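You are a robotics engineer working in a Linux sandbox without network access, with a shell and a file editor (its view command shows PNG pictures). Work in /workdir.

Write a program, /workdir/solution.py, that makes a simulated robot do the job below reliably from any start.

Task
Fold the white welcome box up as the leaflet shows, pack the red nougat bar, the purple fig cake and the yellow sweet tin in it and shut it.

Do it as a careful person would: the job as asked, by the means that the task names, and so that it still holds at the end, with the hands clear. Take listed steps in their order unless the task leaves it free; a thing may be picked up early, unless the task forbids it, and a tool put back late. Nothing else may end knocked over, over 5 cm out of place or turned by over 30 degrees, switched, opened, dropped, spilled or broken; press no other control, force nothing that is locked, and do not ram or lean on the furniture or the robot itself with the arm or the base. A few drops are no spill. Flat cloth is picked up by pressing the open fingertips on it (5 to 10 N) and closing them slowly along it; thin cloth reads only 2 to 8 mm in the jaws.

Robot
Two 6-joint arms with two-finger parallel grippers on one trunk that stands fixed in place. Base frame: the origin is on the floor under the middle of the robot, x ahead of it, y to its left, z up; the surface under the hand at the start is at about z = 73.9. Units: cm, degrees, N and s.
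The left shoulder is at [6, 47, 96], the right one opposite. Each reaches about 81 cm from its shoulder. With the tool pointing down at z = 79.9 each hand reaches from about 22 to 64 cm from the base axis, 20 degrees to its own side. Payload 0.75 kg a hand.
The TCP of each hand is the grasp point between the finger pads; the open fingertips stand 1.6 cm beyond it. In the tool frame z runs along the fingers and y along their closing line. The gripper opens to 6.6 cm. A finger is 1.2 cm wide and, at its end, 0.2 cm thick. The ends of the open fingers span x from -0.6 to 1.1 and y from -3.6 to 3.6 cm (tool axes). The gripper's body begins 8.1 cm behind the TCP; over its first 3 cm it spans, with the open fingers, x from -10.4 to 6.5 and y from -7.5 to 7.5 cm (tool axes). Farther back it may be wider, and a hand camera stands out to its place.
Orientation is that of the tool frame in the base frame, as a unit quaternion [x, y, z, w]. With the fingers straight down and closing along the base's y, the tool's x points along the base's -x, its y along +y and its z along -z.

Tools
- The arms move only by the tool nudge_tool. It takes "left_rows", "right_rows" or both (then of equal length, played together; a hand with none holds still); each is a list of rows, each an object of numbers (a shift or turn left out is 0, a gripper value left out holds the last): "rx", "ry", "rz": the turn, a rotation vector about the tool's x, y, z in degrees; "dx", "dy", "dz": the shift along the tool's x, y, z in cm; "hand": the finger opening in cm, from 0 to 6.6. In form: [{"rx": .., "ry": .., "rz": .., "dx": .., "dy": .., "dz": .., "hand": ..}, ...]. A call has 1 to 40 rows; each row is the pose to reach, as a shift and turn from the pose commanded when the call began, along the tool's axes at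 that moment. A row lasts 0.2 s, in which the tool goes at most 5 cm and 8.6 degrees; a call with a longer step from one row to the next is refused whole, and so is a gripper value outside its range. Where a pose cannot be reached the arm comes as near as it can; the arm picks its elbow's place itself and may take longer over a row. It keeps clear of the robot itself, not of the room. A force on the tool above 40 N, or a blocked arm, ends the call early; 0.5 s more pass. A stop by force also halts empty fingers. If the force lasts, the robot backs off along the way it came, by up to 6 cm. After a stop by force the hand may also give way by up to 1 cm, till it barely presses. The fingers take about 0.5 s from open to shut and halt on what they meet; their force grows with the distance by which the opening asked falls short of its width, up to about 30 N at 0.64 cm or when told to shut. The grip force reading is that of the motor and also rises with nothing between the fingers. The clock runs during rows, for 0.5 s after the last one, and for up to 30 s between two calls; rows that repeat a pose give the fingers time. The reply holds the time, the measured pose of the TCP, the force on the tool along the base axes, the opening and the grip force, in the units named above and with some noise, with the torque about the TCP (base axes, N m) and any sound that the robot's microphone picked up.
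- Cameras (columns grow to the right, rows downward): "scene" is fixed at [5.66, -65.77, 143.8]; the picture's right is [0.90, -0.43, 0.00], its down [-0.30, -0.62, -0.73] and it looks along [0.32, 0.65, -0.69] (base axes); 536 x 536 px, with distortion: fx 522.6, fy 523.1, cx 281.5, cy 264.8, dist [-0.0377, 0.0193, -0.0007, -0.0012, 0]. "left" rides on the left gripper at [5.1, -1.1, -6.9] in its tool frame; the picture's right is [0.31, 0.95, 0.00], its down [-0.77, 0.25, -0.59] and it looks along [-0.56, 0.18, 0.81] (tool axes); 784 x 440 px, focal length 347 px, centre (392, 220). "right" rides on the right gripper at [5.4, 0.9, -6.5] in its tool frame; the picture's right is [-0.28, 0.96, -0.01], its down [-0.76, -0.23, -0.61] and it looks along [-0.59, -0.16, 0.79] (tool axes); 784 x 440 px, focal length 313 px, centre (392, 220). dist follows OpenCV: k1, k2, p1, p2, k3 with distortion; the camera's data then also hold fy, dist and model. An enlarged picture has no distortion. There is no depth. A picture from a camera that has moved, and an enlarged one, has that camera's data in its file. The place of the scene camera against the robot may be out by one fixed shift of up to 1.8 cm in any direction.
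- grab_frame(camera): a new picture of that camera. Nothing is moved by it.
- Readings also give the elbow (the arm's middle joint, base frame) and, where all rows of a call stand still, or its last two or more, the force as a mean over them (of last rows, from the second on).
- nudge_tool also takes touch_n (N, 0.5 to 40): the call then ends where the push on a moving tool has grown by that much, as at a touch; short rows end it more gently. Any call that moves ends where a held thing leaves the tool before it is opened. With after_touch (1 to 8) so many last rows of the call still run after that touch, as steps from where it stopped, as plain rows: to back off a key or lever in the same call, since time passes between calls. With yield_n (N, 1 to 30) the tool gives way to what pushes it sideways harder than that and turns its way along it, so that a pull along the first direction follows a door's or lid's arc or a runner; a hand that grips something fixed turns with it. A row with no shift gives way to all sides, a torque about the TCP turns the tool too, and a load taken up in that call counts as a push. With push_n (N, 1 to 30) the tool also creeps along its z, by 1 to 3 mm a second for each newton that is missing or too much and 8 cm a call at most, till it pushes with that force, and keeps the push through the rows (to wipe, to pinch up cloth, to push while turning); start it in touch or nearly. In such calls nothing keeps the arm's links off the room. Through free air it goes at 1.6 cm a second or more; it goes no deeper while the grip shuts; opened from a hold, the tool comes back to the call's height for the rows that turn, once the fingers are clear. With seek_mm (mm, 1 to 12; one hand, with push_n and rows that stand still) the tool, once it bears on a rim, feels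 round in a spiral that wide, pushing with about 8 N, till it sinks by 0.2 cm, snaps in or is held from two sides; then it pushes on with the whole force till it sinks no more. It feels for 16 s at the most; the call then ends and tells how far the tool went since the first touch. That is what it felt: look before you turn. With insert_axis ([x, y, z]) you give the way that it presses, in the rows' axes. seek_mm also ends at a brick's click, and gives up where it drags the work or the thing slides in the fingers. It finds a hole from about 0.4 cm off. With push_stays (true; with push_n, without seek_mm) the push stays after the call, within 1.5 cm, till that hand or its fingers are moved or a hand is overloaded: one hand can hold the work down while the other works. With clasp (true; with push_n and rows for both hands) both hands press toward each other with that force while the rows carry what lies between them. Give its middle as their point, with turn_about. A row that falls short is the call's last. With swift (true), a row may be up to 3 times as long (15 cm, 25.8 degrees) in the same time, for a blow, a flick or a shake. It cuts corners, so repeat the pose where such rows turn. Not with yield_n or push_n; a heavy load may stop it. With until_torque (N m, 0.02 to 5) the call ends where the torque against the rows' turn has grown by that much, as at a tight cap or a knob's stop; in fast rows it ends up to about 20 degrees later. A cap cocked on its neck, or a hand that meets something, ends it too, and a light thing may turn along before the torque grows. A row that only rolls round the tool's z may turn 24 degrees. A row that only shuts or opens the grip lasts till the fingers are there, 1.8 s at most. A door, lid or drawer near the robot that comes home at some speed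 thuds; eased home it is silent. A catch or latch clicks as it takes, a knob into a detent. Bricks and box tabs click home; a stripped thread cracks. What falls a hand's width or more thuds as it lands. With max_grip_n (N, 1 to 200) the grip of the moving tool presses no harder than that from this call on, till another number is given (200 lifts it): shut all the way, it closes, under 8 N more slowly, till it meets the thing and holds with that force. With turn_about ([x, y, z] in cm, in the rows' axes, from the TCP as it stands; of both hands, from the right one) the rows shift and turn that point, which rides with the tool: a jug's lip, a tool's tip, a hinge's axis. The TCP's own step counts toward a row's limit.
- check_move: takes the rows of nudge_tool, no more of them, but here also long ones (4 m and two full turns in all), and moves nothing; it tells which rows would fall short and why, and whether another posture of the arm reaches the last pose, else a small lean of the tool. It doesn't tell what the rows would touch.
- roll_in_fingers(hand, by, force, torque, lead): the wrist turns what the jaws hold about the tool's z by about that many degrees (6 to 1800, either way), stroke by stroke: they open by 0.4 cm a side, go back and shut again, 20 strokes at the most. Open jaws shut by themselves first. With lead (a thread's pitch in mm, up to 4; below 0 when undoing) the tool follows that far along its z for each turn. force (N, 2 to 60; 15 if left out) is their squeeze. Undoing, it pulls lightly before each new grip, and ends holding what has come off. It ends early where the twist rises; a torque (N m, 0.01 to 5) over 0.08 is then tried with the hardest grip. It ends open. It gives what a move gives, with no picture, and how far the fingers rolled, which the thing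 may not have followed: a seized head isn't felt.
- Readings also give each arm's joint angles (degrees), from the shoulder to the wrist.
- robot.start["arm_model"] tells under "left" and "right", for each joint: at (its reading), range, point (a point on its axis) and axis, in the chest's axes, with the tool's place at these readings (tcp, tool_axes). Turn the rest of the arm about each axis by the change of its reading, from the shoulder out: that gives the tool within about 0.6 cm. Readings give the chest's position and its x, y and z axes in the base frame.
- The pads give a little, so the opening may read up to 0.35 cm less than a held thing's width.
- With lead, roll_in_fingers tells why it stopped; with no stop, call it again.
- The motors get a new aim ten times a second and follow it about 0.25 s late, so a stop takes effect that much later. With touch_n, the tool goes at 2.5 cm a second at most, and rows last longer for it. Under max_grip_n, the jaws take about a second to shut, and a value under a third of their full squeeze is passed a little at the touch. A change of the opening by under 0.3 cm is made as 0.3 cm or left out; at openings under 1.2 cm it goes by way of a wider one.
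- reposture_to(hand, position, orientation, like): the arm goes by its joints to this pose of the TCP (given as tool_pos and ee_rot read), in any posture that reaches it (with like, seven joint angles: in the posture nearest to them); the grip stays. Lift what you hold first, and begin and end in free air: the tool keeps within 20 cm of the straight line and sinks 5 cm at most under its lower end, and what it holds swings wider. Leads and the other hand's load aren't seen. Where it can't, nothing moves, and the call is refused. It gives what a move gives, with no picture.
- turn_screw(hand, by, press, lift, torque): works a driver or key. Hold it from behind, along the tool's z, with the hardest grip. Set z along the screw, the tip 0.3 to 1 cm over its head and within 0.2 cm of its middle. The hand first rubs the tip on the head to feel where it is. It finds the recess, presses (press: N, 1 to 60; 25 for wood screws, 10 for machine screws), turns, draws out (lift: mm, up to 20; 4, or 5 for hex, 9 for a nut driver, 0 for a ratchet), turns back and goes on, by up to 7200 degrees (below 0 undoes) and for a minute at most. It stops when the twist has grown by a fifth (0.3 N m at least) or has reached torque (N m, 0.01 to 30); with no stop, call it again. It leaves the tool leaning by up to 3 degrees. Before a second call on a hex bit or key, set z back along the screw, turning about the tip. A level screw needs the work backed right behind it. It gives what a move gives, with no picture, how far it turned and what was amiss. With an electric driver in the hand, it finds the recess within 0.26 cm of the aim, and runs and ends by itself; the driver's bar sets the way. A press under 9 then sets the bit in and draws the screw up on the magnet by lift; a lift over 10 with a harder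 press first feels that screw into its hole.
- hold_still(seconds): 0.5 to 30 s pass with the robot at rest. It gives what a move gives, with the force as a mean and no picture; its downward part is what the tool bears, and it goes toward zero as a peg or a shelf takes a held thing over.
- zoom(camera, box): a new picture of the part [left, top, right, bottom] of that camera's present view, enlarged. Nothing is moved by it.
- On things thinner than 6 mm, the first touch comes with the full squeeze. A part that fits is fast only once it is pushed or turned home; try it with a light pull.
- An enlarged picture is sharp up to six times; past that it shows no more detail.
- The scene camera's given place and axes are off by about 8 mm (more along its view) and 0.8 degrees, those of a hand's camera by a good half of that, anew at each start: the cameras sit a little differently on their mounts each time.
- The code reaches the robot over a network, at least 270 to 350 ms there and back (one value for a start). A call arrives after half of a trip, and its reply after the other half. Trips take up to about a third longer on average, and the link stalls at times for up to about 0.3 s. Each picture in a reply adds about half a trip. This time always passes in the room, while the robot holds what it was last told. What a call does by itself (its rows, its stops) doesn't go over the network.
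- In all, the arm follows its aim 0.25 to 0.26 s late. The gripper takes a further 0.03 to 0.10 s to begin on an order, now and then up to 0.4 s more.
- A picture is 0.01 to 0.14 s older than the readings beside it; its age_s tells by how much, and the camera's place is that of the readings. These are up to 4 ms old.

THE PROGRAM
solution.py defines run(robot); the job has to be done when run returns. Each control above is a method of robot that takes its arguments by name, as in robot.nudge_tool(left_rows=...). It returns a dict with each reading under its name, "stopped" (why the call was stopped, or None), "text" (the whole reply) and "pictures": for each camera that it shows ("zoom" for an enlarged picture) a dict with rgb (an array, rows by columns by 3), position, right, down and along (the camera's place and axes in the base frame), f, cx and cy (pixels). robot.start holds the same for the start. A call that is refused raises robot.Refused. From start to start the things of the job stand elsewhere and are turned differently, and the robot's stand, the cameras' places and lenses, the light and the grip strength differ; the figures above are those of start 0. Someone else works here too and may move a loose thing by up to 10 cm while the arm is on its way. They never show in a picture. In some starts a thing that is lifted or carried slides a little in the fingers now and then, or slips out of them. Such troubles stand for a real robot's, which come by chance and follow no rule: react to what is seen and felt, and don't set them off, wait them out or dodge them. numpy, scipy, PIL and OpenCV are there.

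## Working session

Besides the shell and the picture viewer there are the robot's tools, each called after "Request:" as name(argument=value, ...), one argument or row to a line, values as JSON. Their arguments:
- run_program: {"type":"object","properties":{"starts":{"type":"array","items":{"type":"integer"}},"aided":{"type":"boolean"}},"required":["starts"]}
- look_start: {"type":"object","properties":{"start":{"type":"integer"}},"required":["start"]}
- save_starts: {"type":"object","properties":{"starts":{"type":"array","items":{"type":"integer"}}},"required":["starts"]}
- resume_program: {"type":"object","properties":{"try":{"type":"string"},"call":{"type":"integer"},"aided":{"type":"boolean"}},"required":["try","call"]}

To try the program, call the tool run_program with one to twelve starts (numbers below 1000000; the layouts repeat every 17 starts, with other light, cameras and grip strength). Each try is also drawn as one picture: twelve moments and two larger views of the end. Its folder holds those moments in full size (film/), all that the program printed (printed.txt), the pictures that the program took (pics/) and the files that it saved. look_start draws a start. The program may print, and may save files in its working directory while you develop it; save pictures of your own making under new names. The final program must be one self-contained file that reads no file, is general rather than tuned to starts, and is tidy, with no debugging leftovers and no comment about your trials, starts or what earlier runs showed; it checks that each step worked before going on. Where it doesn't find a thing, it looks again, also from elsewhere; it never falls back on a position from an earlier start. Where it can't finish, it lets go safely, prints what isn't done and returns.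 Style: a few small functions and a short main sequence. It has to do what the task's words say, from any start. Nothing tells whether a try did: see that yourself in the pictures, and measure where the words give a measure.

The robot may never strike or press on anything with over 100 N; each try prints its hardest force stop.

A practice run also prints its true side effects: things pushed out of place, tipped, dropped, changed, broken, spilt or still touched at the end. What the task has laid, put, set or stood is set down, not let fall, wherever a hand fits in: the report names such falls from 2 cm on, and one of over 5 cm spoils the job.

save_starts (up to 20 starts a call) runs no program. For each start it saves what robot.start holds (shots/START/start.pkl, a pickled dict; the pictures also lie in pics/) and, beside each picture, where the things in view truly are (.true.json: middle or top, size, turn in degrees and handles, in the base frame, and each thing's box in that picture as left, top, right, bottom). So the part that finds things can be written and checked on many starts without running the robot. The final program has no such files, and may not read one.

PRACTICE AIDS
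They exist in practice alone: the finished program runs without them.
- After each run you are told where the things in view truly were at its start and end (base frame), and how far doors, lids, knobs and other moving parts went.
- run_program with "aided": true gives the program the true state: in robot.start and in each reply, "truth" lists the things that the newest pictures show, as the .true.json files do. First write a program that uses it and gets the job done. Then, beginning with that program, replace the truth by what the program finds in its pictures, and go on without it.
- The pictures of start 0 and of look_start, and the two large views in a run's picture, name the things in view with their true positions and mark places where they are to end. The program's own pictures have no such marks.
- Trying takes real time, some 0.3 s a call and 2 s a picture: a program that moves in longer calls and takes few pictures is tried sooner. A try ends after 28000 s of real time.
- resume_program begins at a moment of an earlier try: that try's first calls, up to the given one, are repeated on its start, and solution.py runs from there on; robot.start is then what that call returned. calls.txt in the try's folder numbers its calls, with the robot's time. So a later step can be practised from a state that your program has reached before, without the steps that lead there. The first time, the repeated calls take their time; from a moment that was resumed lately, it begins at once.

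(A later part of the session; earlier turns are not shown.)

```bash
cd /workdir && cat src/a_geom.py src/b_arm.py
```

```text
"""Fold the welcome box, pack the three sweets and shut it.  Units: cm, degrees, N."""
import re

import cv2
import numpy as np
from scipy.optimize import least_squares
from scipy.spatial.transform import Rotation

HANDS = ('left', 'right')
UP = np.array([0, 0, 1.])
inv, norm = np.linalg.inv, np.linalg.norm


class Failed(Exception):
    """A step could not be done."""


# ---------------------------------------------------------------- geometry

def pose(R=np.eye(3), p=(0, 0, 0)):
    T = np.eye(4)
    T[:3, :3], T[:3, 3] = R, p
    return T


def rot(x=0., y=0., z=0.):
    """Rotation matrix of a rotation vector."""
    return cv2.Rodrigues(np.radians([x, y, z]).astype(float))[0]


def rotvec(R):
    return np.degrees(Rotation.from_matrix(R[:3, :3]).as_rotvec())


def twist(x):
    """Pose of a rotation vector and a shift."""
    return pose(rot(*x[:3]), x[3:6])


def unit(v):
    return np.asarray(v, float) / norm(v)


def sin(a):
    return np.sin(np.radians(a))


def cos(a):
    return np.cos(np.radians(a))


def atan2(y, x):
    return np.degrees(np.arctan2(y, x))


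def acos(x):
    return np.degrees(np.arccos(np.clip(x, -1, 1)))


def wrap(a, period=360):
    return (a + period / 2) % period - period / 2


def apply(T, points):
    return np.asarray(points, float) @ T[:3, :3].T + T[:3, 3]


def shifted(T, by):
    return pose(T[:3, :3], T[:3, 3] + by)


def blend(A, B, t):
    turn = rotvec(A[:3, :3].T @ B[:3, :3])
    return pose(A[:3, :3] @ rot(*t * turn), A[:3, 3] + t * (B[:3, 3] - A[:3, 3]))


def aim(along, camera):
    """Tool orientation with the fingers along one direction and the camera toward another."""
    z = unit(along)
    x = unit(np.asarray(camera) - z * np.dot(camera, z))
    return np.c_[x, np.cross(z, x), z]


# ---------------------------------------------------------------- arms

UPPER_ARM, FOREARM, WRIST_TO_TCP = np.array([5.955, 0, 30]), 30., 19.974
LINK_TO_TOOL = np.array([[0, 0, 1.], [0, 1, 0], [-1, 0, 0]])
TIP = np.array([0.25, 0, 1.6])                  # middle of the fingertips in the tool frame
OPEN = 6.6
COMPLIANCE = np.array([1.0, 0.2, 0.22, 0.7, 1.3, 4.])       # degrees per N m, joint by joint


def chain(q):
    """Joint axes, points on them and the tool pose, all relative to the shoulder."""
    upper = rot(z=q[0]) @ rot(y=q[1])
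    fore = upper @ rot(y=q[2] - 90) @ rot(x=q[3])
    hand = fore @ rot(y=q[4]) @ rot(x=q[5])
    elbow = upper @ UPPER_ARM
    wrist = elbow + FOREARM * fore[:, 0]
    axes = np.array([UP, upper[:, 1], upper[:, 1], fore[:, 0], fore[:, 1], hand[:, 0]])
    points = np.array([0 * UP, 0 * UP, elbow, wrist, wrist, wrist])
    return axes, points, pose(hand @ LINK_TO_TOOL, wrist + WRIST_TO_TCP * hand[:, 0])


def other_wrist(q):
    """The joint angles that give the same pose with the wrist bent the other way."""
    return np.r_[q[:3], wrap(q[3] + 180), -q[4], wrap(q[5] + 180)]


def solve_joints(T, near=np.zeros(6)):
    """Elbow-up joint angles for a tool pose relative to the shoulder."""
    w = T[:3, 3] - WRIST_TO_TCP * T[:3, 2]
    a, b, d = norm(UPPER_ARM), FOREARM, norm(w)
    crank = atan2(UPPER_ARM[0], UPPER_ARM[2])
    waist = atan2(w[1], w[0])
    shoulder = acos(w[2] / d) - acos((a * a + d * d - b * b) / (2 * a * d)) - crank
    elbow = 180 - acos((a * a + b * b - d * d) / (2 * a * b)) + crank
    M = (rot(z=waist) @ rot(y=shoulder + elbow - 90)).T @ T[:3, :3] @ LINK_TO_TOOL.T
    q = np.array([waist, shoulder, elbow, atan2(M[1, 0], -M[2, 0]), acos(M[0, 0]), atan2(M[0, 1], M[0, 2])])
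    return q if abs(wrap(q[3] - near[3])) <= 90 else other_wrist(q)


def servo_offsets(q, push):
    """What to add to an aim against weight and a wanted push, and the joints' dead bands."""
    axes, points, tool = chain(q)
    elbow, wrist = points[2], points[3]

    def torque(at, force, joints):
        return np.sum(np.cross(at - points, force) * axes, 1) * (np.arange(6) < joints) / 100

    weight = (torque(0.68 * elbow, -7.75 * UP, 2) + torque(0.38 * elbow + 0.62 * wrist, -7.15 * UP, 3)
              + torque(wrist + tool[:3, :3] @ [-1, 0, 8.5], -8.35 * UP, 6))
    load = torque(apply(tool, TIP), push, 6)
    sag = weight * [0, 0.139, 0.135, 0.5, 0.4, 0]
    band = np.array([0.03, 0.105 * abs(weight[1] - load[1]), 0.36, 0.15, 0.15, 0.05])
    return COMPLIANCE * load - sag, band


class Key:
    """A key frame of a hand: fingertip pose, opening, force to press with, cm per row and, if set, the joints."""

    def __init__(self, T, grip=None, push=(0, 0, 0), speed=None, q=None):
        self.T, self.grip, self.push, self.speed, self.q = T, grip, np.asarray(push, float), speed, q


class Arm:
    """One arm: its readings, its calibration and the pose last commanded."""

    def __init__(self, name, start):
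        model = start['arm_model'][name]
        self.name = name
        self.shoulder = np.round(np.add(start['chest position'], model['point'][1]), 1)
        self.limits = np.delete(model['range'], 2, 0)
        self.errors = np.zeros(15)              # joint zeros, shoulder shift, tool turn and shift
        self.tip = TIP.copy()
        self.read(start)
        self.mount = inv(self.tool) @ camera_pose(start['pictures'][name])
        self.command, self.direction = self.tool, np.zeros(6)
        self.goal, self.grip, self.push = self.q, self.width, np.zeros(3)

    def read(self, reply):
        self.tool = pose(Rotation.from_quat(reply[self.name + '_ee_rot']).as_matrix(),
                         reply[self.name + '_tool_pos'])
        roll = reply[self.name + '_joint angles'][4] * (-1 if self.name == 'left' else 1)      # the left reads mirrored
        self.q = solve_joints(shifted(self.tool, -self.shoulder), [0, 0, 0, roll])
        self.width = reply[self.name + '_grip_width']

    def true_tool(self, q, errors=None):
        e = self.errors if errors is None else errors
        return shifted(chain(q + e[:6])[2] @ twist(e[9:]), self.shoulder + e[6:9])

    def tip_pose(self, q=None):
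        return self.true_tool(self.q if q is None else q) @ pose(p=self.tip)

    def camera(self):
        return self.true_tool(self.q) @ self.mount

    @property
    def target(self):
        return self.tip_pose(self.goal)

    def joints_for(self, T, near=np.zeros(6)):
        e = self.errors
        tool = shifted(T @ pose(p=-self.tip) @ inv(twist(e[9:])), -self.shoulder - e[6:9])
        return solve_joints(tool, near) - e[:6]

    def room(self, q):
        """How far the joints are from their limits and the arm from being stretched out."""
        return min((q - self.limits[:, 0]).min(), (self.limits[:, 1] - q).min(), q[2] - 14)

    def posture_for(self, poses):
        """The joint angles at the first pose from which the arm follows the others best, and the room left."""
        def room(q):
            least = np.inf
            for T in poses:
                q = self.joints_for(T, q)
                least = min(least, self.room(q) - abs(q[3]) / 100)
            return least

        q = self.joints_for(poses[0])
        return max(((k, room(k)) for k in (q, other_wrist(q))), key=lambda option: option[1])

    def reaches(self, *poses):
        return self.posture_for(poses)[1] > 4

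    def way(self, state, key, n):
        """n rows of (joints, push, opening) from such a state to a key frame."""
        (q, push, grip), start, rows = state, self.tip_pose(state[0]), []
        for t in np.arange(1, n + 1) / n:
            T = blend(start, key.T, t)
            if key.q is None:
                q = self.joints_for(T, q)
            else:
                q = self.slide_to(state[0] + t * (key.q - state[0]), T[:3, 3])
            rows.append((q, push + t * (key.push - push), grip if key.grip is None else grip + t * (key.grip - grip)))
        return rows

    def slide_to(self, q, point):
        """Bring the fingertips to a point with the wrist held stiff."""
        for _ in range(4):
            axes, points, tool = chain(q)
            J = np.radians(np.cross(axes[:3], tool[:3, 3] - points[:3])).T
            q = q + np.r_[np.linalg.solve(J.T @ J + 1e-3 * np.eye(3), J.T @ (point - self.tip_pose(q)[:3, 3])), 0, 0, 0]
        return q

    def rows_needed(self, state, key, speed):
        probe = [state[0]] + [q for q, _, _ in self.way(state, key, 4)]
        steps = [(inv(self.tip_pose(a)) @ self.tip_pose(b), abs(b - a).max()) for a, b in zip(probe, probe[1:])]
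        return int(0.99 + 4 * max(max(norm(D[:3, 3]) / speed, norm(rotvec(D)) / min(7, 2 + 3 * speed), turn / 12, 0.1)
                                  for D, turn in steps))

    def aim_at(self, q, push, trim=0):
        """The pose to command so that the soft joints come to rest at q."""
        self.direction = np.clip(self.direction + (q - self.goal) / 0.1, -1, 1)
        self.goal, self.push = q, push
        offset, band = servo_offsets(q, push)
        return shifted(chain(q + offset + band * self.direction + trim)[2], self.shoulder)


class Rig:
    """Both arms and the cameras."""

    def __init__(self, robot):
        self.robot = robot
        self.arms = {h: Arm(h, robot.start) for h in HANDS}
        for arm in self.arms.values():
            self.anchor(arm, arm.tool)

    def read(self, reply):
        self.reply = reply
        for arm in self.arms.values():
            arm.read(reply)

    def anchor(self, arm, T):
        """Command a pose outright, so that later shifts count from a known one."""
        arm.command = T
        self.read(self.robot.reposture_to(hand=arm.name, position=T[:3, 3].tolist(),
                                          orientation=Rotation.from_matrix(T[:3, :3]).as_quat().tolist()))

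    def picture(self, camera):
        return self.robot.grab_frame(camera=camera)['pictures'][camera]

    def move(self, speed=2., rest=1, options={}, **keys):
        """Take the fingertips through key frames in straight lines, the hands in step."""
        keys = {h: [k if isinstance(k, Key) else Key(k) for k in (ks if isinstance(ks, list) else [ks])]
                for h, ks in keys.items()}
        plan = {h: [(self.arms[h].goal, self.arms[h].push, self.arms[h].grip)] for h in keys}
        for i in range(max(map(len, keys.values()))):
            now = {h: ks[min(i, len(ks) - 1)] for h, ks in keys.items()}
            n = max(self.arms[h].rows_needed(plan[h][-1], key, key.speed or speed) for h, key in now.items())
            for h, key in now.items():
                plan[h] += self.arms[h].way(plan[h][-1], key, n)
        for h in keys:
            if min(self.arms[h].room(q) for q, _, _ in plan[h][1:]) < 1.5:
                raise Failed(f'the {h} arm cannot reach a pose')
        self.send({h: [(self.arms[h].aim_at(q, push), grip) for q, push, grip in rows[1:] + rows[-1:] * rest]
                   for h, rows in plan.items()}, options)

    def travel(self, hand, poses, grip, height):
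        """Go up to a height, across and down to the first of some poses, in a posture that suits them all."""
        arm = self.arms[hand]
        start, end = (shifted(T, max(height - T[2, 3], 0) * UP) for T in (arm.target, poses[0]))
        q = arm.posture_for([end, blend(end, poses[0], 0.5), *poses])[0]
        self.move(**{hand: [start, Key(end, grip, speed=4, q=q), poses[0]]})

    def send(self, rows, options={}):
        """Play rows of (commanded pose, opening)."""
        hands, played, last = list(rows), [], [self.arms[h].command for h in rows]
        for row in zip(*rows.values()):
            steps = [inv(A) @ B for A, (B, _) in zip(last, row)]
            n = 1 + int(max(max(norm(D[:3, 3]) / 4.9, norm(rotvec(D)) / 7.8) for D in steps))
            played += [[(blend(A, B, (i + 1) / n), grip) for A, (B, grip) in zip(last, row)] for i in range(n)]
            last = [T for T, _ in row]
        while played:
            played = played[self.play(hands, played[:40], options):]

    def play(self, hands, rows, options):
        """One call with as many of the rows as fit into it; returns how many of them are done."""
        arms, call = [self.arms[h] for h in hands], {h + '_rows': [] for h in hands}
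        for row in rows:
            steps = [inv(arm.command) @ T for arm, (T, _) in zip(arms, row)]
            if max(norm(rotvec(D)) for D in steps) > 80:
                break
            for h, D, (_, grip) in zip(hands, steps, row):
                values = map(float, [*D[:3, 3], *rotvec(D), np.clip(grip, 0, OPEN)])
                call[h + '_rows'].append(dict(zip(('dx', 'dy', 'dz', 'rx', 'ry', 'rz', 'hand'), values)))
        reply = self.robot.nudge_tool(**call, **options)
        self.read(reply)
        reason = reply['stopped']
        if reason and 'left the tool' not in reason:
            for arm in self.arms.values():
                self.anchor(arm, arm.aim_at(arm.q, np.zeros(3)))
            raise Failed(reason)
        done = int(re.search(r'row (\d+)', reason)[1]) if reason else len(call[hands[0] + '_rows'])
        for arm, (T, grip) in zip(arms, rows[done - 1]):
            arm.command, arm.grip = T, grip
            if any(key.startswith(arm.name + ' hand out of reach') for key in reply):
                log('   !! out of reach', arm.name, [v for k, v in reply.items() if 'out of reach' in k])  # DEV
                self.anchor(arm, arm.aim_at(arm.q, np.zeros(3)))
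            elif reason:
                self.anchor(arm, T)
        return done

    def settle(self, *hands, within=0.12):
        """Trim the aims until the fingertips rest where they were sent."""
        arms, trim = [self.arms[h] for h in hands], {h: np.zeros(6) for h in hands}
        for _ in range(3):
            rows = {}
            for arm in arms:
                if norm((arm.tip_pose() - arm.tip_pose(arm.goal))[:3, 3]) > within:
                    miss = arm.goal - arm.q
                    miss[abs(miss) < 0.08] = 0
                    back = miss * arm.direction < 0
                    trim[arm.name] = np.where(back, 0, trim[arm.name] + 0.9 * np.clip(miss, -0.8, 0.8))
                    arm.direction = np.where(miss != 0, np.sign(miss), arm.direction)
                    rows[arm.name] = [(arm.aim_at(arm.goal, arm.push, trim[arm.name]), arm.grip)] * 2
            if not rows:
                return
            self.send(rows)
```

```bash
cd /workdir && cat src/c_box.py src/f_fold.py
```

```text
# ---------------------------------------------------------------- the box
# Box frame: origin in the middle of the floor's card, y toward the front wall, z up.
# A name that ends in + or - tells on which side of x = 0 the panel lies.

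HALF = 0.15                                     # half the thickness of the card


def cutting_pattern():
    """For each panel of the flat blank: its parent, a point on its crease, the crease's axis, its outline."""
    def both(half):
        return half + [(-x, y) for x, y in half[::-1]]

    panels = {
        'floor': (None, None, None, both([(8.15, -8.65), (8.15, 8.65)])),
        'front': ('floor', (0, 8.65), (1, 0), both([(8.17, 8.65), (8.32, 9.2), (8.32, 13.76)])),
        'top': ('front', (0, 13.76), (1, 0), both([(7.9, 13.76), (7.86, 14.45)])),
        'inner': ('top', (0, 14.45), (1, 0), both([(7.86, 14.45), (7.55, 19.23), (6.2, 19.23), (6.03, 19.54),
                                                   (2.92, 19.54), (2.76, 19.23)])),
        'back': ('floor', (0, -8.65), (-1, 0), both([(8.2, -13.75), (8.2, -8.65)])),
        'lid': ('back', (0, -13.75), (-1, 0), both([(7.87, -30.05), (7.87, -13.75)])),
        'flap': ('lid', (0, -30.05), (-1, 0), both([(6.13, -34.32), (7.31, -30.05)]))}
    outlines = {
        'side': [(8.15, -8.33), (13.3, -8.33), (13.3, 8.33), (8.15, 8.33)],
        'front ear': [(13.1, 8.33), (13.1, 12.3), (12.1, 14.29), (8.52, 14.29), (8.52, 8.33)],
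        'back ear': [(8.53, -8.33), (8.53, -13.99), (12.12, -13.99), (13.12, -11.98), (13.12, -8.33)],
        'wing': [(7.68, -29.3), (7.91, -29.27), (12.11, -27.62), (12.11, -18.94), (11.33, -17.29),
                 (10.44, -16.01), (9.52, -15.02), (8.65, -14.43), (7.68, -14.29)]}
    for s, n in ((1, '+'), (-1, '-')):
        creases = {'side': ('floor', (s * 8.15, 0), (0, -s)), 'front ear': ('side' + n, (0, 8.33), (1, 0)),
                   'back ear': ('side' + n, (0, -8.33), (-1, 0)), 'wing': ('lid', (s * 7.68, 0), (0, -s))}
        for name, outline in outlines.items():
            panels[name + n] = (*creases[name], [(s * x, y) for x, y in outline][::s])
    return panels


PANELS = cutting_pattern()
NAMES = list(PANELS)
SLOTS = [[(x - 1.84, 7.82), (x - 1.84, 8.29), (x + 1.84, 8.29), (x + 1.84, 7.82)] for x in (-4.5, 4.5)]


def panel_frames(folds):
    """The poses that take each panel from the flat blank to its place, given the creases' angles."""
    frames = {'floor': np.eye(4)}
    for name, (parent, point, axis, _) in list(PANELS.items())[1:]:
        R, p = rot(*folds.get(name, 0) * np.array(axis)), np.array([*point, 0.])
        frames[name] = frames[parent] @ pose(R, p - R @ p)
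    return np.array([frames[name] for name in NAMES])


def within_outline(outline, points):
    A = np.array(outline)
    B, x, y = np.roll(A, -1, 0), points[:, :1], points[:, 1:2]
    slope = (B[:, 0] - A[:, 0]) / (B[:, 1] - A[:, 1] + 1e-12)
    return (((A[:, 1] > y) != (B[:, 1] > y)) & (x < A[:, 0] + slope * (y - A[:, 1]))).sum(1) % 2 == 1


def cut_edges(spacing=0.3):
    """Points on the cut edges of both faces: their panels, places, tangents and outward normals."""
    found = []
    loops = [(i, PANELS[name][3]) for i, name in enumerate(NAMES)] + [(0, slot) for slot in SLOTS]
    for panel, loop in loops:
        for a, b in zip(np.array(loop), np.roll(loop, -1, 0)):
            n, (tx, ty) = round(norm(b - a) / spacing), unit(b - a)
            points = a + np.outer((np.arange(n) + 0.5) / max(n, 1), b - a)
            if loop not in SLOTS:
                beyond = points + 0.08 * np.array([ty, -tx])
                points = points[~np.any([within_outline(p[3], beyond) for p in PANELS.values()], 0)]
            found += [(panel, *p, z, tx, ty, 0, ty, -tx, 0) for p in points for z in (HALF, -HALF)]
    found = np.array(found)
    return found[:, 0].astype(int), found[:, 1:4], found[:, 4:7], found[:, 7:]


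EDGE_PANEL, EDGE_POINT, EDGE_TANGENT, EDGE_NORMAL = cut_edges()


def edge_points(frames, which=slice(None), offset=0):
    F = frames[EDGE_PANEL[which]]
    return np.einsum('nij,nj->ni', F[:, :3, :3], EDGE_POINT[which] + offset) + F[:, :3, 3]


def edges_in_sight(frames, eye):
    """Indices of the edge points that face the eye and that no other panel hides."""
    points = edge_points(frames)
    facing = np.sum(frames[EDGE_PANEL, :3, 2] * (eye - points), 1) * np.sign(EDGE_POINT[:, 2])
    seen = facing > 0.1 * norm(eye - points, axis=1)
    for i, name in enumerate(NAMES):
        p, e = apply(inv(frames[i]), points), apply(inv(frames[i]), eye)
        for z in (HALF, -HALF):
            t = (z - p[:, 2]) / (e[2] - p[:, 2] + 1e-9)
            k = np.flatnonzero(seen & (t > 0.002) & (t < 1) & (EDGE_PANEL != i))
            seen[k[within_outline(PANELS[name][3], p[k] + t[k, None] * (e - p[k]))]] = False
    return np.flatnonzero(seen)


class Box:
    """Where the box is believed to be and how far its creases are folded."""

    def __init__(self, T):
        self.T, self.folds = T, dict.fromkeys(NAMES[1:], 0.)

    def level(self, z):
        return self.T[2, 3] + z

    def panel(self, name, folds={}):
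        return self.T @ panel_frames({**self.folds, **folds})[NAMES.index(name)]

    def crease(self, name, along=0.):
        """A frame on a panel's crease, x pointing along the panel as it lay flat."""
        parent, point, (x, y), _ = PANELS[name]
        return self.panel(parent) @ pose(rot(z=atan2(x, -y)), [*(point + along * np.abs([x, y])), 0])


# ---------------------------------------------------------------- folding

def finger_at(R, point, grip):
    """Pose of the hand whose finger on the -x side has its tip at a point."""
    return pose(R, point + np.sign(R[0, 1]) * R[:, 1] * grip / 2)


def on_panel(point, along, flip):
    """A grip on the faces of the flat blank: where the tips are and where they point."""
    z = unit([*along, 0])
    return pose(aim(z, flip * np.cross(UP, z)), [*point, 0])


def pin(rig, box, hand, at, lean=0., force=15, grip=OPEN, facing=1):
    """Hold the box down with the fingertips, the hand leaning toward its shoulder."""
    side = 1 if hand == 'left' else -1
    T = box.T @ pose(aim([0, -side * lean, -1], [0, side * facing, 0]), [*at, HALF + 0.5 * lean])
    rig.travel(hand, [shifted(T, UP), T], grip, box.level(9))
    rig.move(speed=0.4, **{hand: [Key(T, push=-share * force * UP) for share in (0, 0.3, 1)]})


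def withdraw(rig, box, hand):
    """Take a hand up and back to where its camera overlooks the box."""
    side = 1 if hand == 'left' else -1
    rig.travel(hand, [pose(aim(-UP, [0, side, 0]), [33, box.T[1, 3] + 20 * side, box.level(17)])], OPEN, box.level(8))


def drag(rig, box, hand, at, goal):
    """Slide the box over the table under two fingertips."""
    arm = rig.arms[hand]
    pin(rig, box, hand, at, force=14)
    start, end = arm.target, goal @ inv(box.T) @ arm.target
    rig.move(speed=1, **{hand: Key(end, push=5 * unit((end - start)[:3, 3]) - 14 * UP)})
    rig.move(**{hand: [Key(arm.tip_pose()), shifted(arm.tip_pose(), UP)]})
    box.T = goal


def pinch(C, R, tilt, back, width, grip, force, z=HALF):
    """Key frame of a hand with one fingertip behind a crease and the other toward the panel's edge."""
    return Key(C @ finger_at(rot(y=-tilt) @ R, [-back, 0, z + 0.5 * abs(R[2, 0]) + 0.15 * sin(tilt)], width), grip, -force * UP)


def prise(rig, box, hand, name, along, length, facing, press, lean=0., top=52):
    """Bend a low panel up: one finger presses behind the crease, the other takes the edge, and the hand rolls."""
    C, R = box.crease(name, along), aim([0, lean, -1], [0, facing, 0])
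    reach = length * cos(box.folds[name])
    back = min(OPEN - reach - 0.5, 0.9)

    def key(tilt, grip, force, z=HALF):
        return pinch(C, R, tilt, back, grip or back + reach - 0.3 * (tilt / 50) ** 2, grip, force, z)

    def st(tag):  # DEV
        if DRY: return  # DEV
        a = rig.arms[hand]; bb = Box(shifted(true_pose(box.T[2, 3]), GAUGE[0]))  # DEV
        log(name, tag, np.array(sorted((inv(bb.crease(name, along)) @ a.tip_pose() @ [0, k * a.width / 2, 0, 1])[[0, 2]].tolist() for k in (1, -1))).ravel(), a.width, rig.reply[hand + '_grip_force'], {k: round(v) for k, v in truth(1).items() if abs(v) > 2})  # DEV

    wide = min(back + reach + 0.7, OPEN)
    rig.travel(hand, [key(tilt, wide, 0, 1).T for tilt in (0, top / 2, top)], wide, box.level(8))
    rig.move(speed=0.3, **{hand: [key(-1.5, wide, force) for force in (0, 5, press)]})
    rig.move(rest=0, options={'max_grip_n': press / 2},
             **{hand: [key(tilt, 0, press) for tilt in [-1.5] * 7 + [*np.linspace(0, top, 9)[1:]]]})
    st('roll')  # DEV
    held = rig.arms[hand].grip = rig.arms[hand].width + 0.35
    rig.move(speed=1, options={'max_grip_n': 200},
             **{hand: [Key(key(top, 0, 0, z).T, held) for z in (HALF, 0.6, 1)] + [key(top - 15, OPEN, 0, 1.3), key(0, OPEN, 0, 2)]})
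    st('off')  # DEV


def overfold(rig, box, name, along, length, facing, top, held=None, roll=30):
    """Fold a raised panel far past upright: one fingertip holds the card down behind it while the hand rolls and shuts."""
    C, R = box.crease(name, along), aim(-UP, [0, facing, 0])
    low = box.folds[name] if held is None else 55
    back = min(OPEN - length * cos(low) - 0.6, 0.8 * length) if held is None else 7.2 - length

    def key(a, force, z=HALF):
        tilt = np.interp(a, [low, max(low + 15, 85), 90 + roll], [0, 7 * back, roll])
        if a < 90 + roll:
            width = length * sin(90 + tilt - a) + back * cos(tilt)
        else:
            width = back * sin(a) / sin(a - tilt)
        return pinch(C, R, tilt, back, min(width, OPEN), min(width, OPEN) - (a / 160) ** 2 * force / 100, force, z)

    def scoop(tilt, inward, z, width=OPEN):
        return pinch(C, R, tilt, back + inward, width, width, 0, z)

    if held is None:
        rig.travel('right', [key(a, 0, 1).T for a in (0, 100, 135)], OPEN, box.level(8))
        rig.move(speed=0.3, right=[key(0, force) for force in (0, 5, 15)])
    else:
        rig.move(speed=1, left=held(15))
        rig.travel('right', [scoop(-25, -1, 3.5).T, key(135, 0).T], OPEN, box.level(14))
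        rig.move(speed=0.5, right=scoop(-25, 1, 3.5))
        truth(); rig.picture('right')  # DEV
        rig.move(speed=0.5, right=[scoop(-15, 1, 1.9, 6.3), scoop(-5, 0.7, 0.7, 5.9), key(low, 0), key(low, 8)],
                 left=[held(a) for a in (10, 4, 0, 0)])
        truth(); rig.picture('right')  # DEV
    rig.move(speed=0.5, rest=3, right=[key(a, 10 + a / 15) for a in np.linspace(low, top, 12)])
    truth(); show(rig, C, ['right'])  # DEV
    rig.move(speed=0.5, right=[key(a, a / 15) for a in np.linspace(top, top / 2, 9)] + [key(0, 0, 1)])


def take_front(rig, box):
    """Grip the front wall with the left hand; returns its key frame for the tray tipped forward by an angle."""
    grip = pose(aim([0.25, 0, -1], [-1, 0, 0]), [0, -0.5, 1.9])

    def held(tip):
        return Key(box.T @ pose(rot(x=-tip), [0, 8.8, -HALF]) @ grip, 0, -4 * UP)

    rig.travel('left', [held(0).T, held(15).T], 4, box.level(9))
    rig.move(rest=4, left=Key(held(0).T, 0))
    return held


def raise_side(rig, box, sign):
    side, ear = (name + ('+' if sign > 0 else '-') for name in ('side', 'back ear'))
    prise(rig, box, 'right', ear, sign * 10.9, 5.66, sign, 14, 0.25 * sign)
    sense(rig, box, {ear: 23})
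    prise(rig, box, 'right', side, -9.8, 5, -sign, 16)
    sense(rig, box, {side: 17})
    prise(rig, box, 'right', side, -6, 5.15, -sign, 16)
    sense(rig, box, {side: 38})


def tuck_ear(rig, box, hand, name):
    """Take an ear round its crease with one finger, the other behind the side, and nip the two together."""
    side = PANELS[name][0]
    box.folds[side] = 86
    C = box.crease(name, np.sign(PANELS[side][1][0]) * 11.4)

    def key(a, away=0):
        middle, down = rot(y=-a / 2) @ UP, [-0.27, -np.sign(C[2, 1]), 0]
        reach = 3.2 * sin(a / 2) - 1.2 - 0.15 * cos(a / 2) - away
        return Key(C @ pose(aim(down, -middle), reach * middle), 6.4 * cos(a / 2) + 0.2)

    rig.travel(hand, [key(-15, 1).T] + [key(a).T for a in (0, 60, 120, 180)], OPEN, box.level(9))
    rig.move(speed=1, rest=3, **{hand: [key(a) for a in np.linspace(-15, 164, 12)]})
    rig.move(speed=1.5, **{hand: [key(a) for a in np.linspace(164, 60, 6)] + [shifted(key(60, 0.5).T, 4 * UP)]})


def reach_under_front(rig, box):
    """One hand lifts the box by a side, so that a finger of the other gets under the front wall and raises it."""
    hold = box.T @ pose(aim([0, 0.25, -1], [0, -1, 0]), [-8.4, -1, 2])
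    C, R = box.crease('front', -4), rot(y=45) @ aim(-UP, [0, 1, 0])

    def under(a, radius=8.8):
        return C @ pose(R, rot(y=-a) @ [radius, 0, 0])

    rig.travel('left', [under(2.5, 13), under(3), under(95)], 0, box.level(9))
    rig.travel('right', [hold], 4, box.level(9))
    rig.move(speed=1, right=[Key(hold, 0)] * 4 + [shifted(hold, 4.5 * UP)])
    truth(); zoom(C[:3, 3], 20)  # DEV
    rig.move(speed=1, left=[under(3, 9.7), under(15, 9), under(25)], right=[shifted(hold, 4.5 * UP)] * 2 + [hold])
    truth(); zoom(C[:3, 3], 20)  # DEV
    rig.move(left=[under(a) for a in range(35, 81, 15)])
    truth(); zoom(C[:3, 3], 20)  # DEV
    rig.move(left=[under(a) for a in (65, 45, 25)] + [under(25, 13)])
    rig.move(right=[Key(hold, 4)] * 3)


def take_side(rig, box, hand, sign, along):
    """Grip a side from above, which also sets it upright."""
    own = 1 if hand == 'left' else -1
    T = box.T @ pose(aim([0, -0.3 * own, -1], [0, -own, 0]), [sign * 8.15, along, 2])
    wide = shifted(T, 0.7 * sign * box.T[:3, 0])
    rig.travel(hand, [wide], 4, box.level(9))
    rig.move(speed=0.3, rest=3, **{hand: Key(T, 0)})


def leave_side(rig, box, hand, sign):
    T = shifted(rig.arms[hand].tip_pose(), 0.7 * sign * box.T[:3, 0])
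    rig.move(speed=0.4, **{hand: [Key(T, 4), Key(shifted(T, 5 * UP), speed=2)]})


def roll_front(rig, box):
    """One finger takes the inner wall over the ears and down, while the other backs the front wall."""
    def key(front, over, tilt, grip=None, along=17.6, force=0):
        panel = inv(box.T) @ box.panel('inner', {'front': front, 'top': over / 2, 'inner': over / 2})
        tip = apply(panel, [1, along, -0.2])
        width = max((9 - tip[1]) / cos(tilt), 0)
        R = aim([0, -sin(tilt), -cos(tilt)], [-1, 0, 0])
        return Key(box.T @ pose(R, tip + width / 2 * np.array([0, cos(tilt), -sin(tilt)])), grip or width,
                   force * (box.T @ panel)[:3, 2])

    def st():  # DEV
        truth(); show(rig, box.T, ['left'])  # DEV

    low = box.folds['front'] - 15
    up = [key(a, 0, 35) for a in np.linspace(low, 90, 5)] + [key(90, a, 35, force=3) for a in range(15, 106, 10)]
    down = [key(90, a, min(35, 0.6 * (176 - a)), force=(176 - a) / 25) for a in range(116, 177, 10)]
    take_side(rig, box, 'right', -1, -2)
    rig.travel('left', [key(low - 5, 0, 35, along=21).T] + [k.T for k in (up + down)[::4]], 0, box.level(12))
    rig.move(speed=1, left=up)
    st()  # DEV
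    rig.move(speed=1, left=down)
    st()  # DEV
    checkpoint('rolled', (rig, None, box))  # DEV
    T = down[-1].T
    for grip, force in ((0.6, 8), (0.6, 14), (0.6, 20), (0.3, 20)):
        rig.move(rest=8, left=Key(shifted(T, -0.3 * UP), grip, -force * UP))
        st(); log(rig.reply['left_grip_force'])  # DEV
    rig.move(rest=2, left=[Key(T, 0.6), Key(T, 2.5)])
    st()  # DEV
    leave_side(rig, box, 'right', -1)
```

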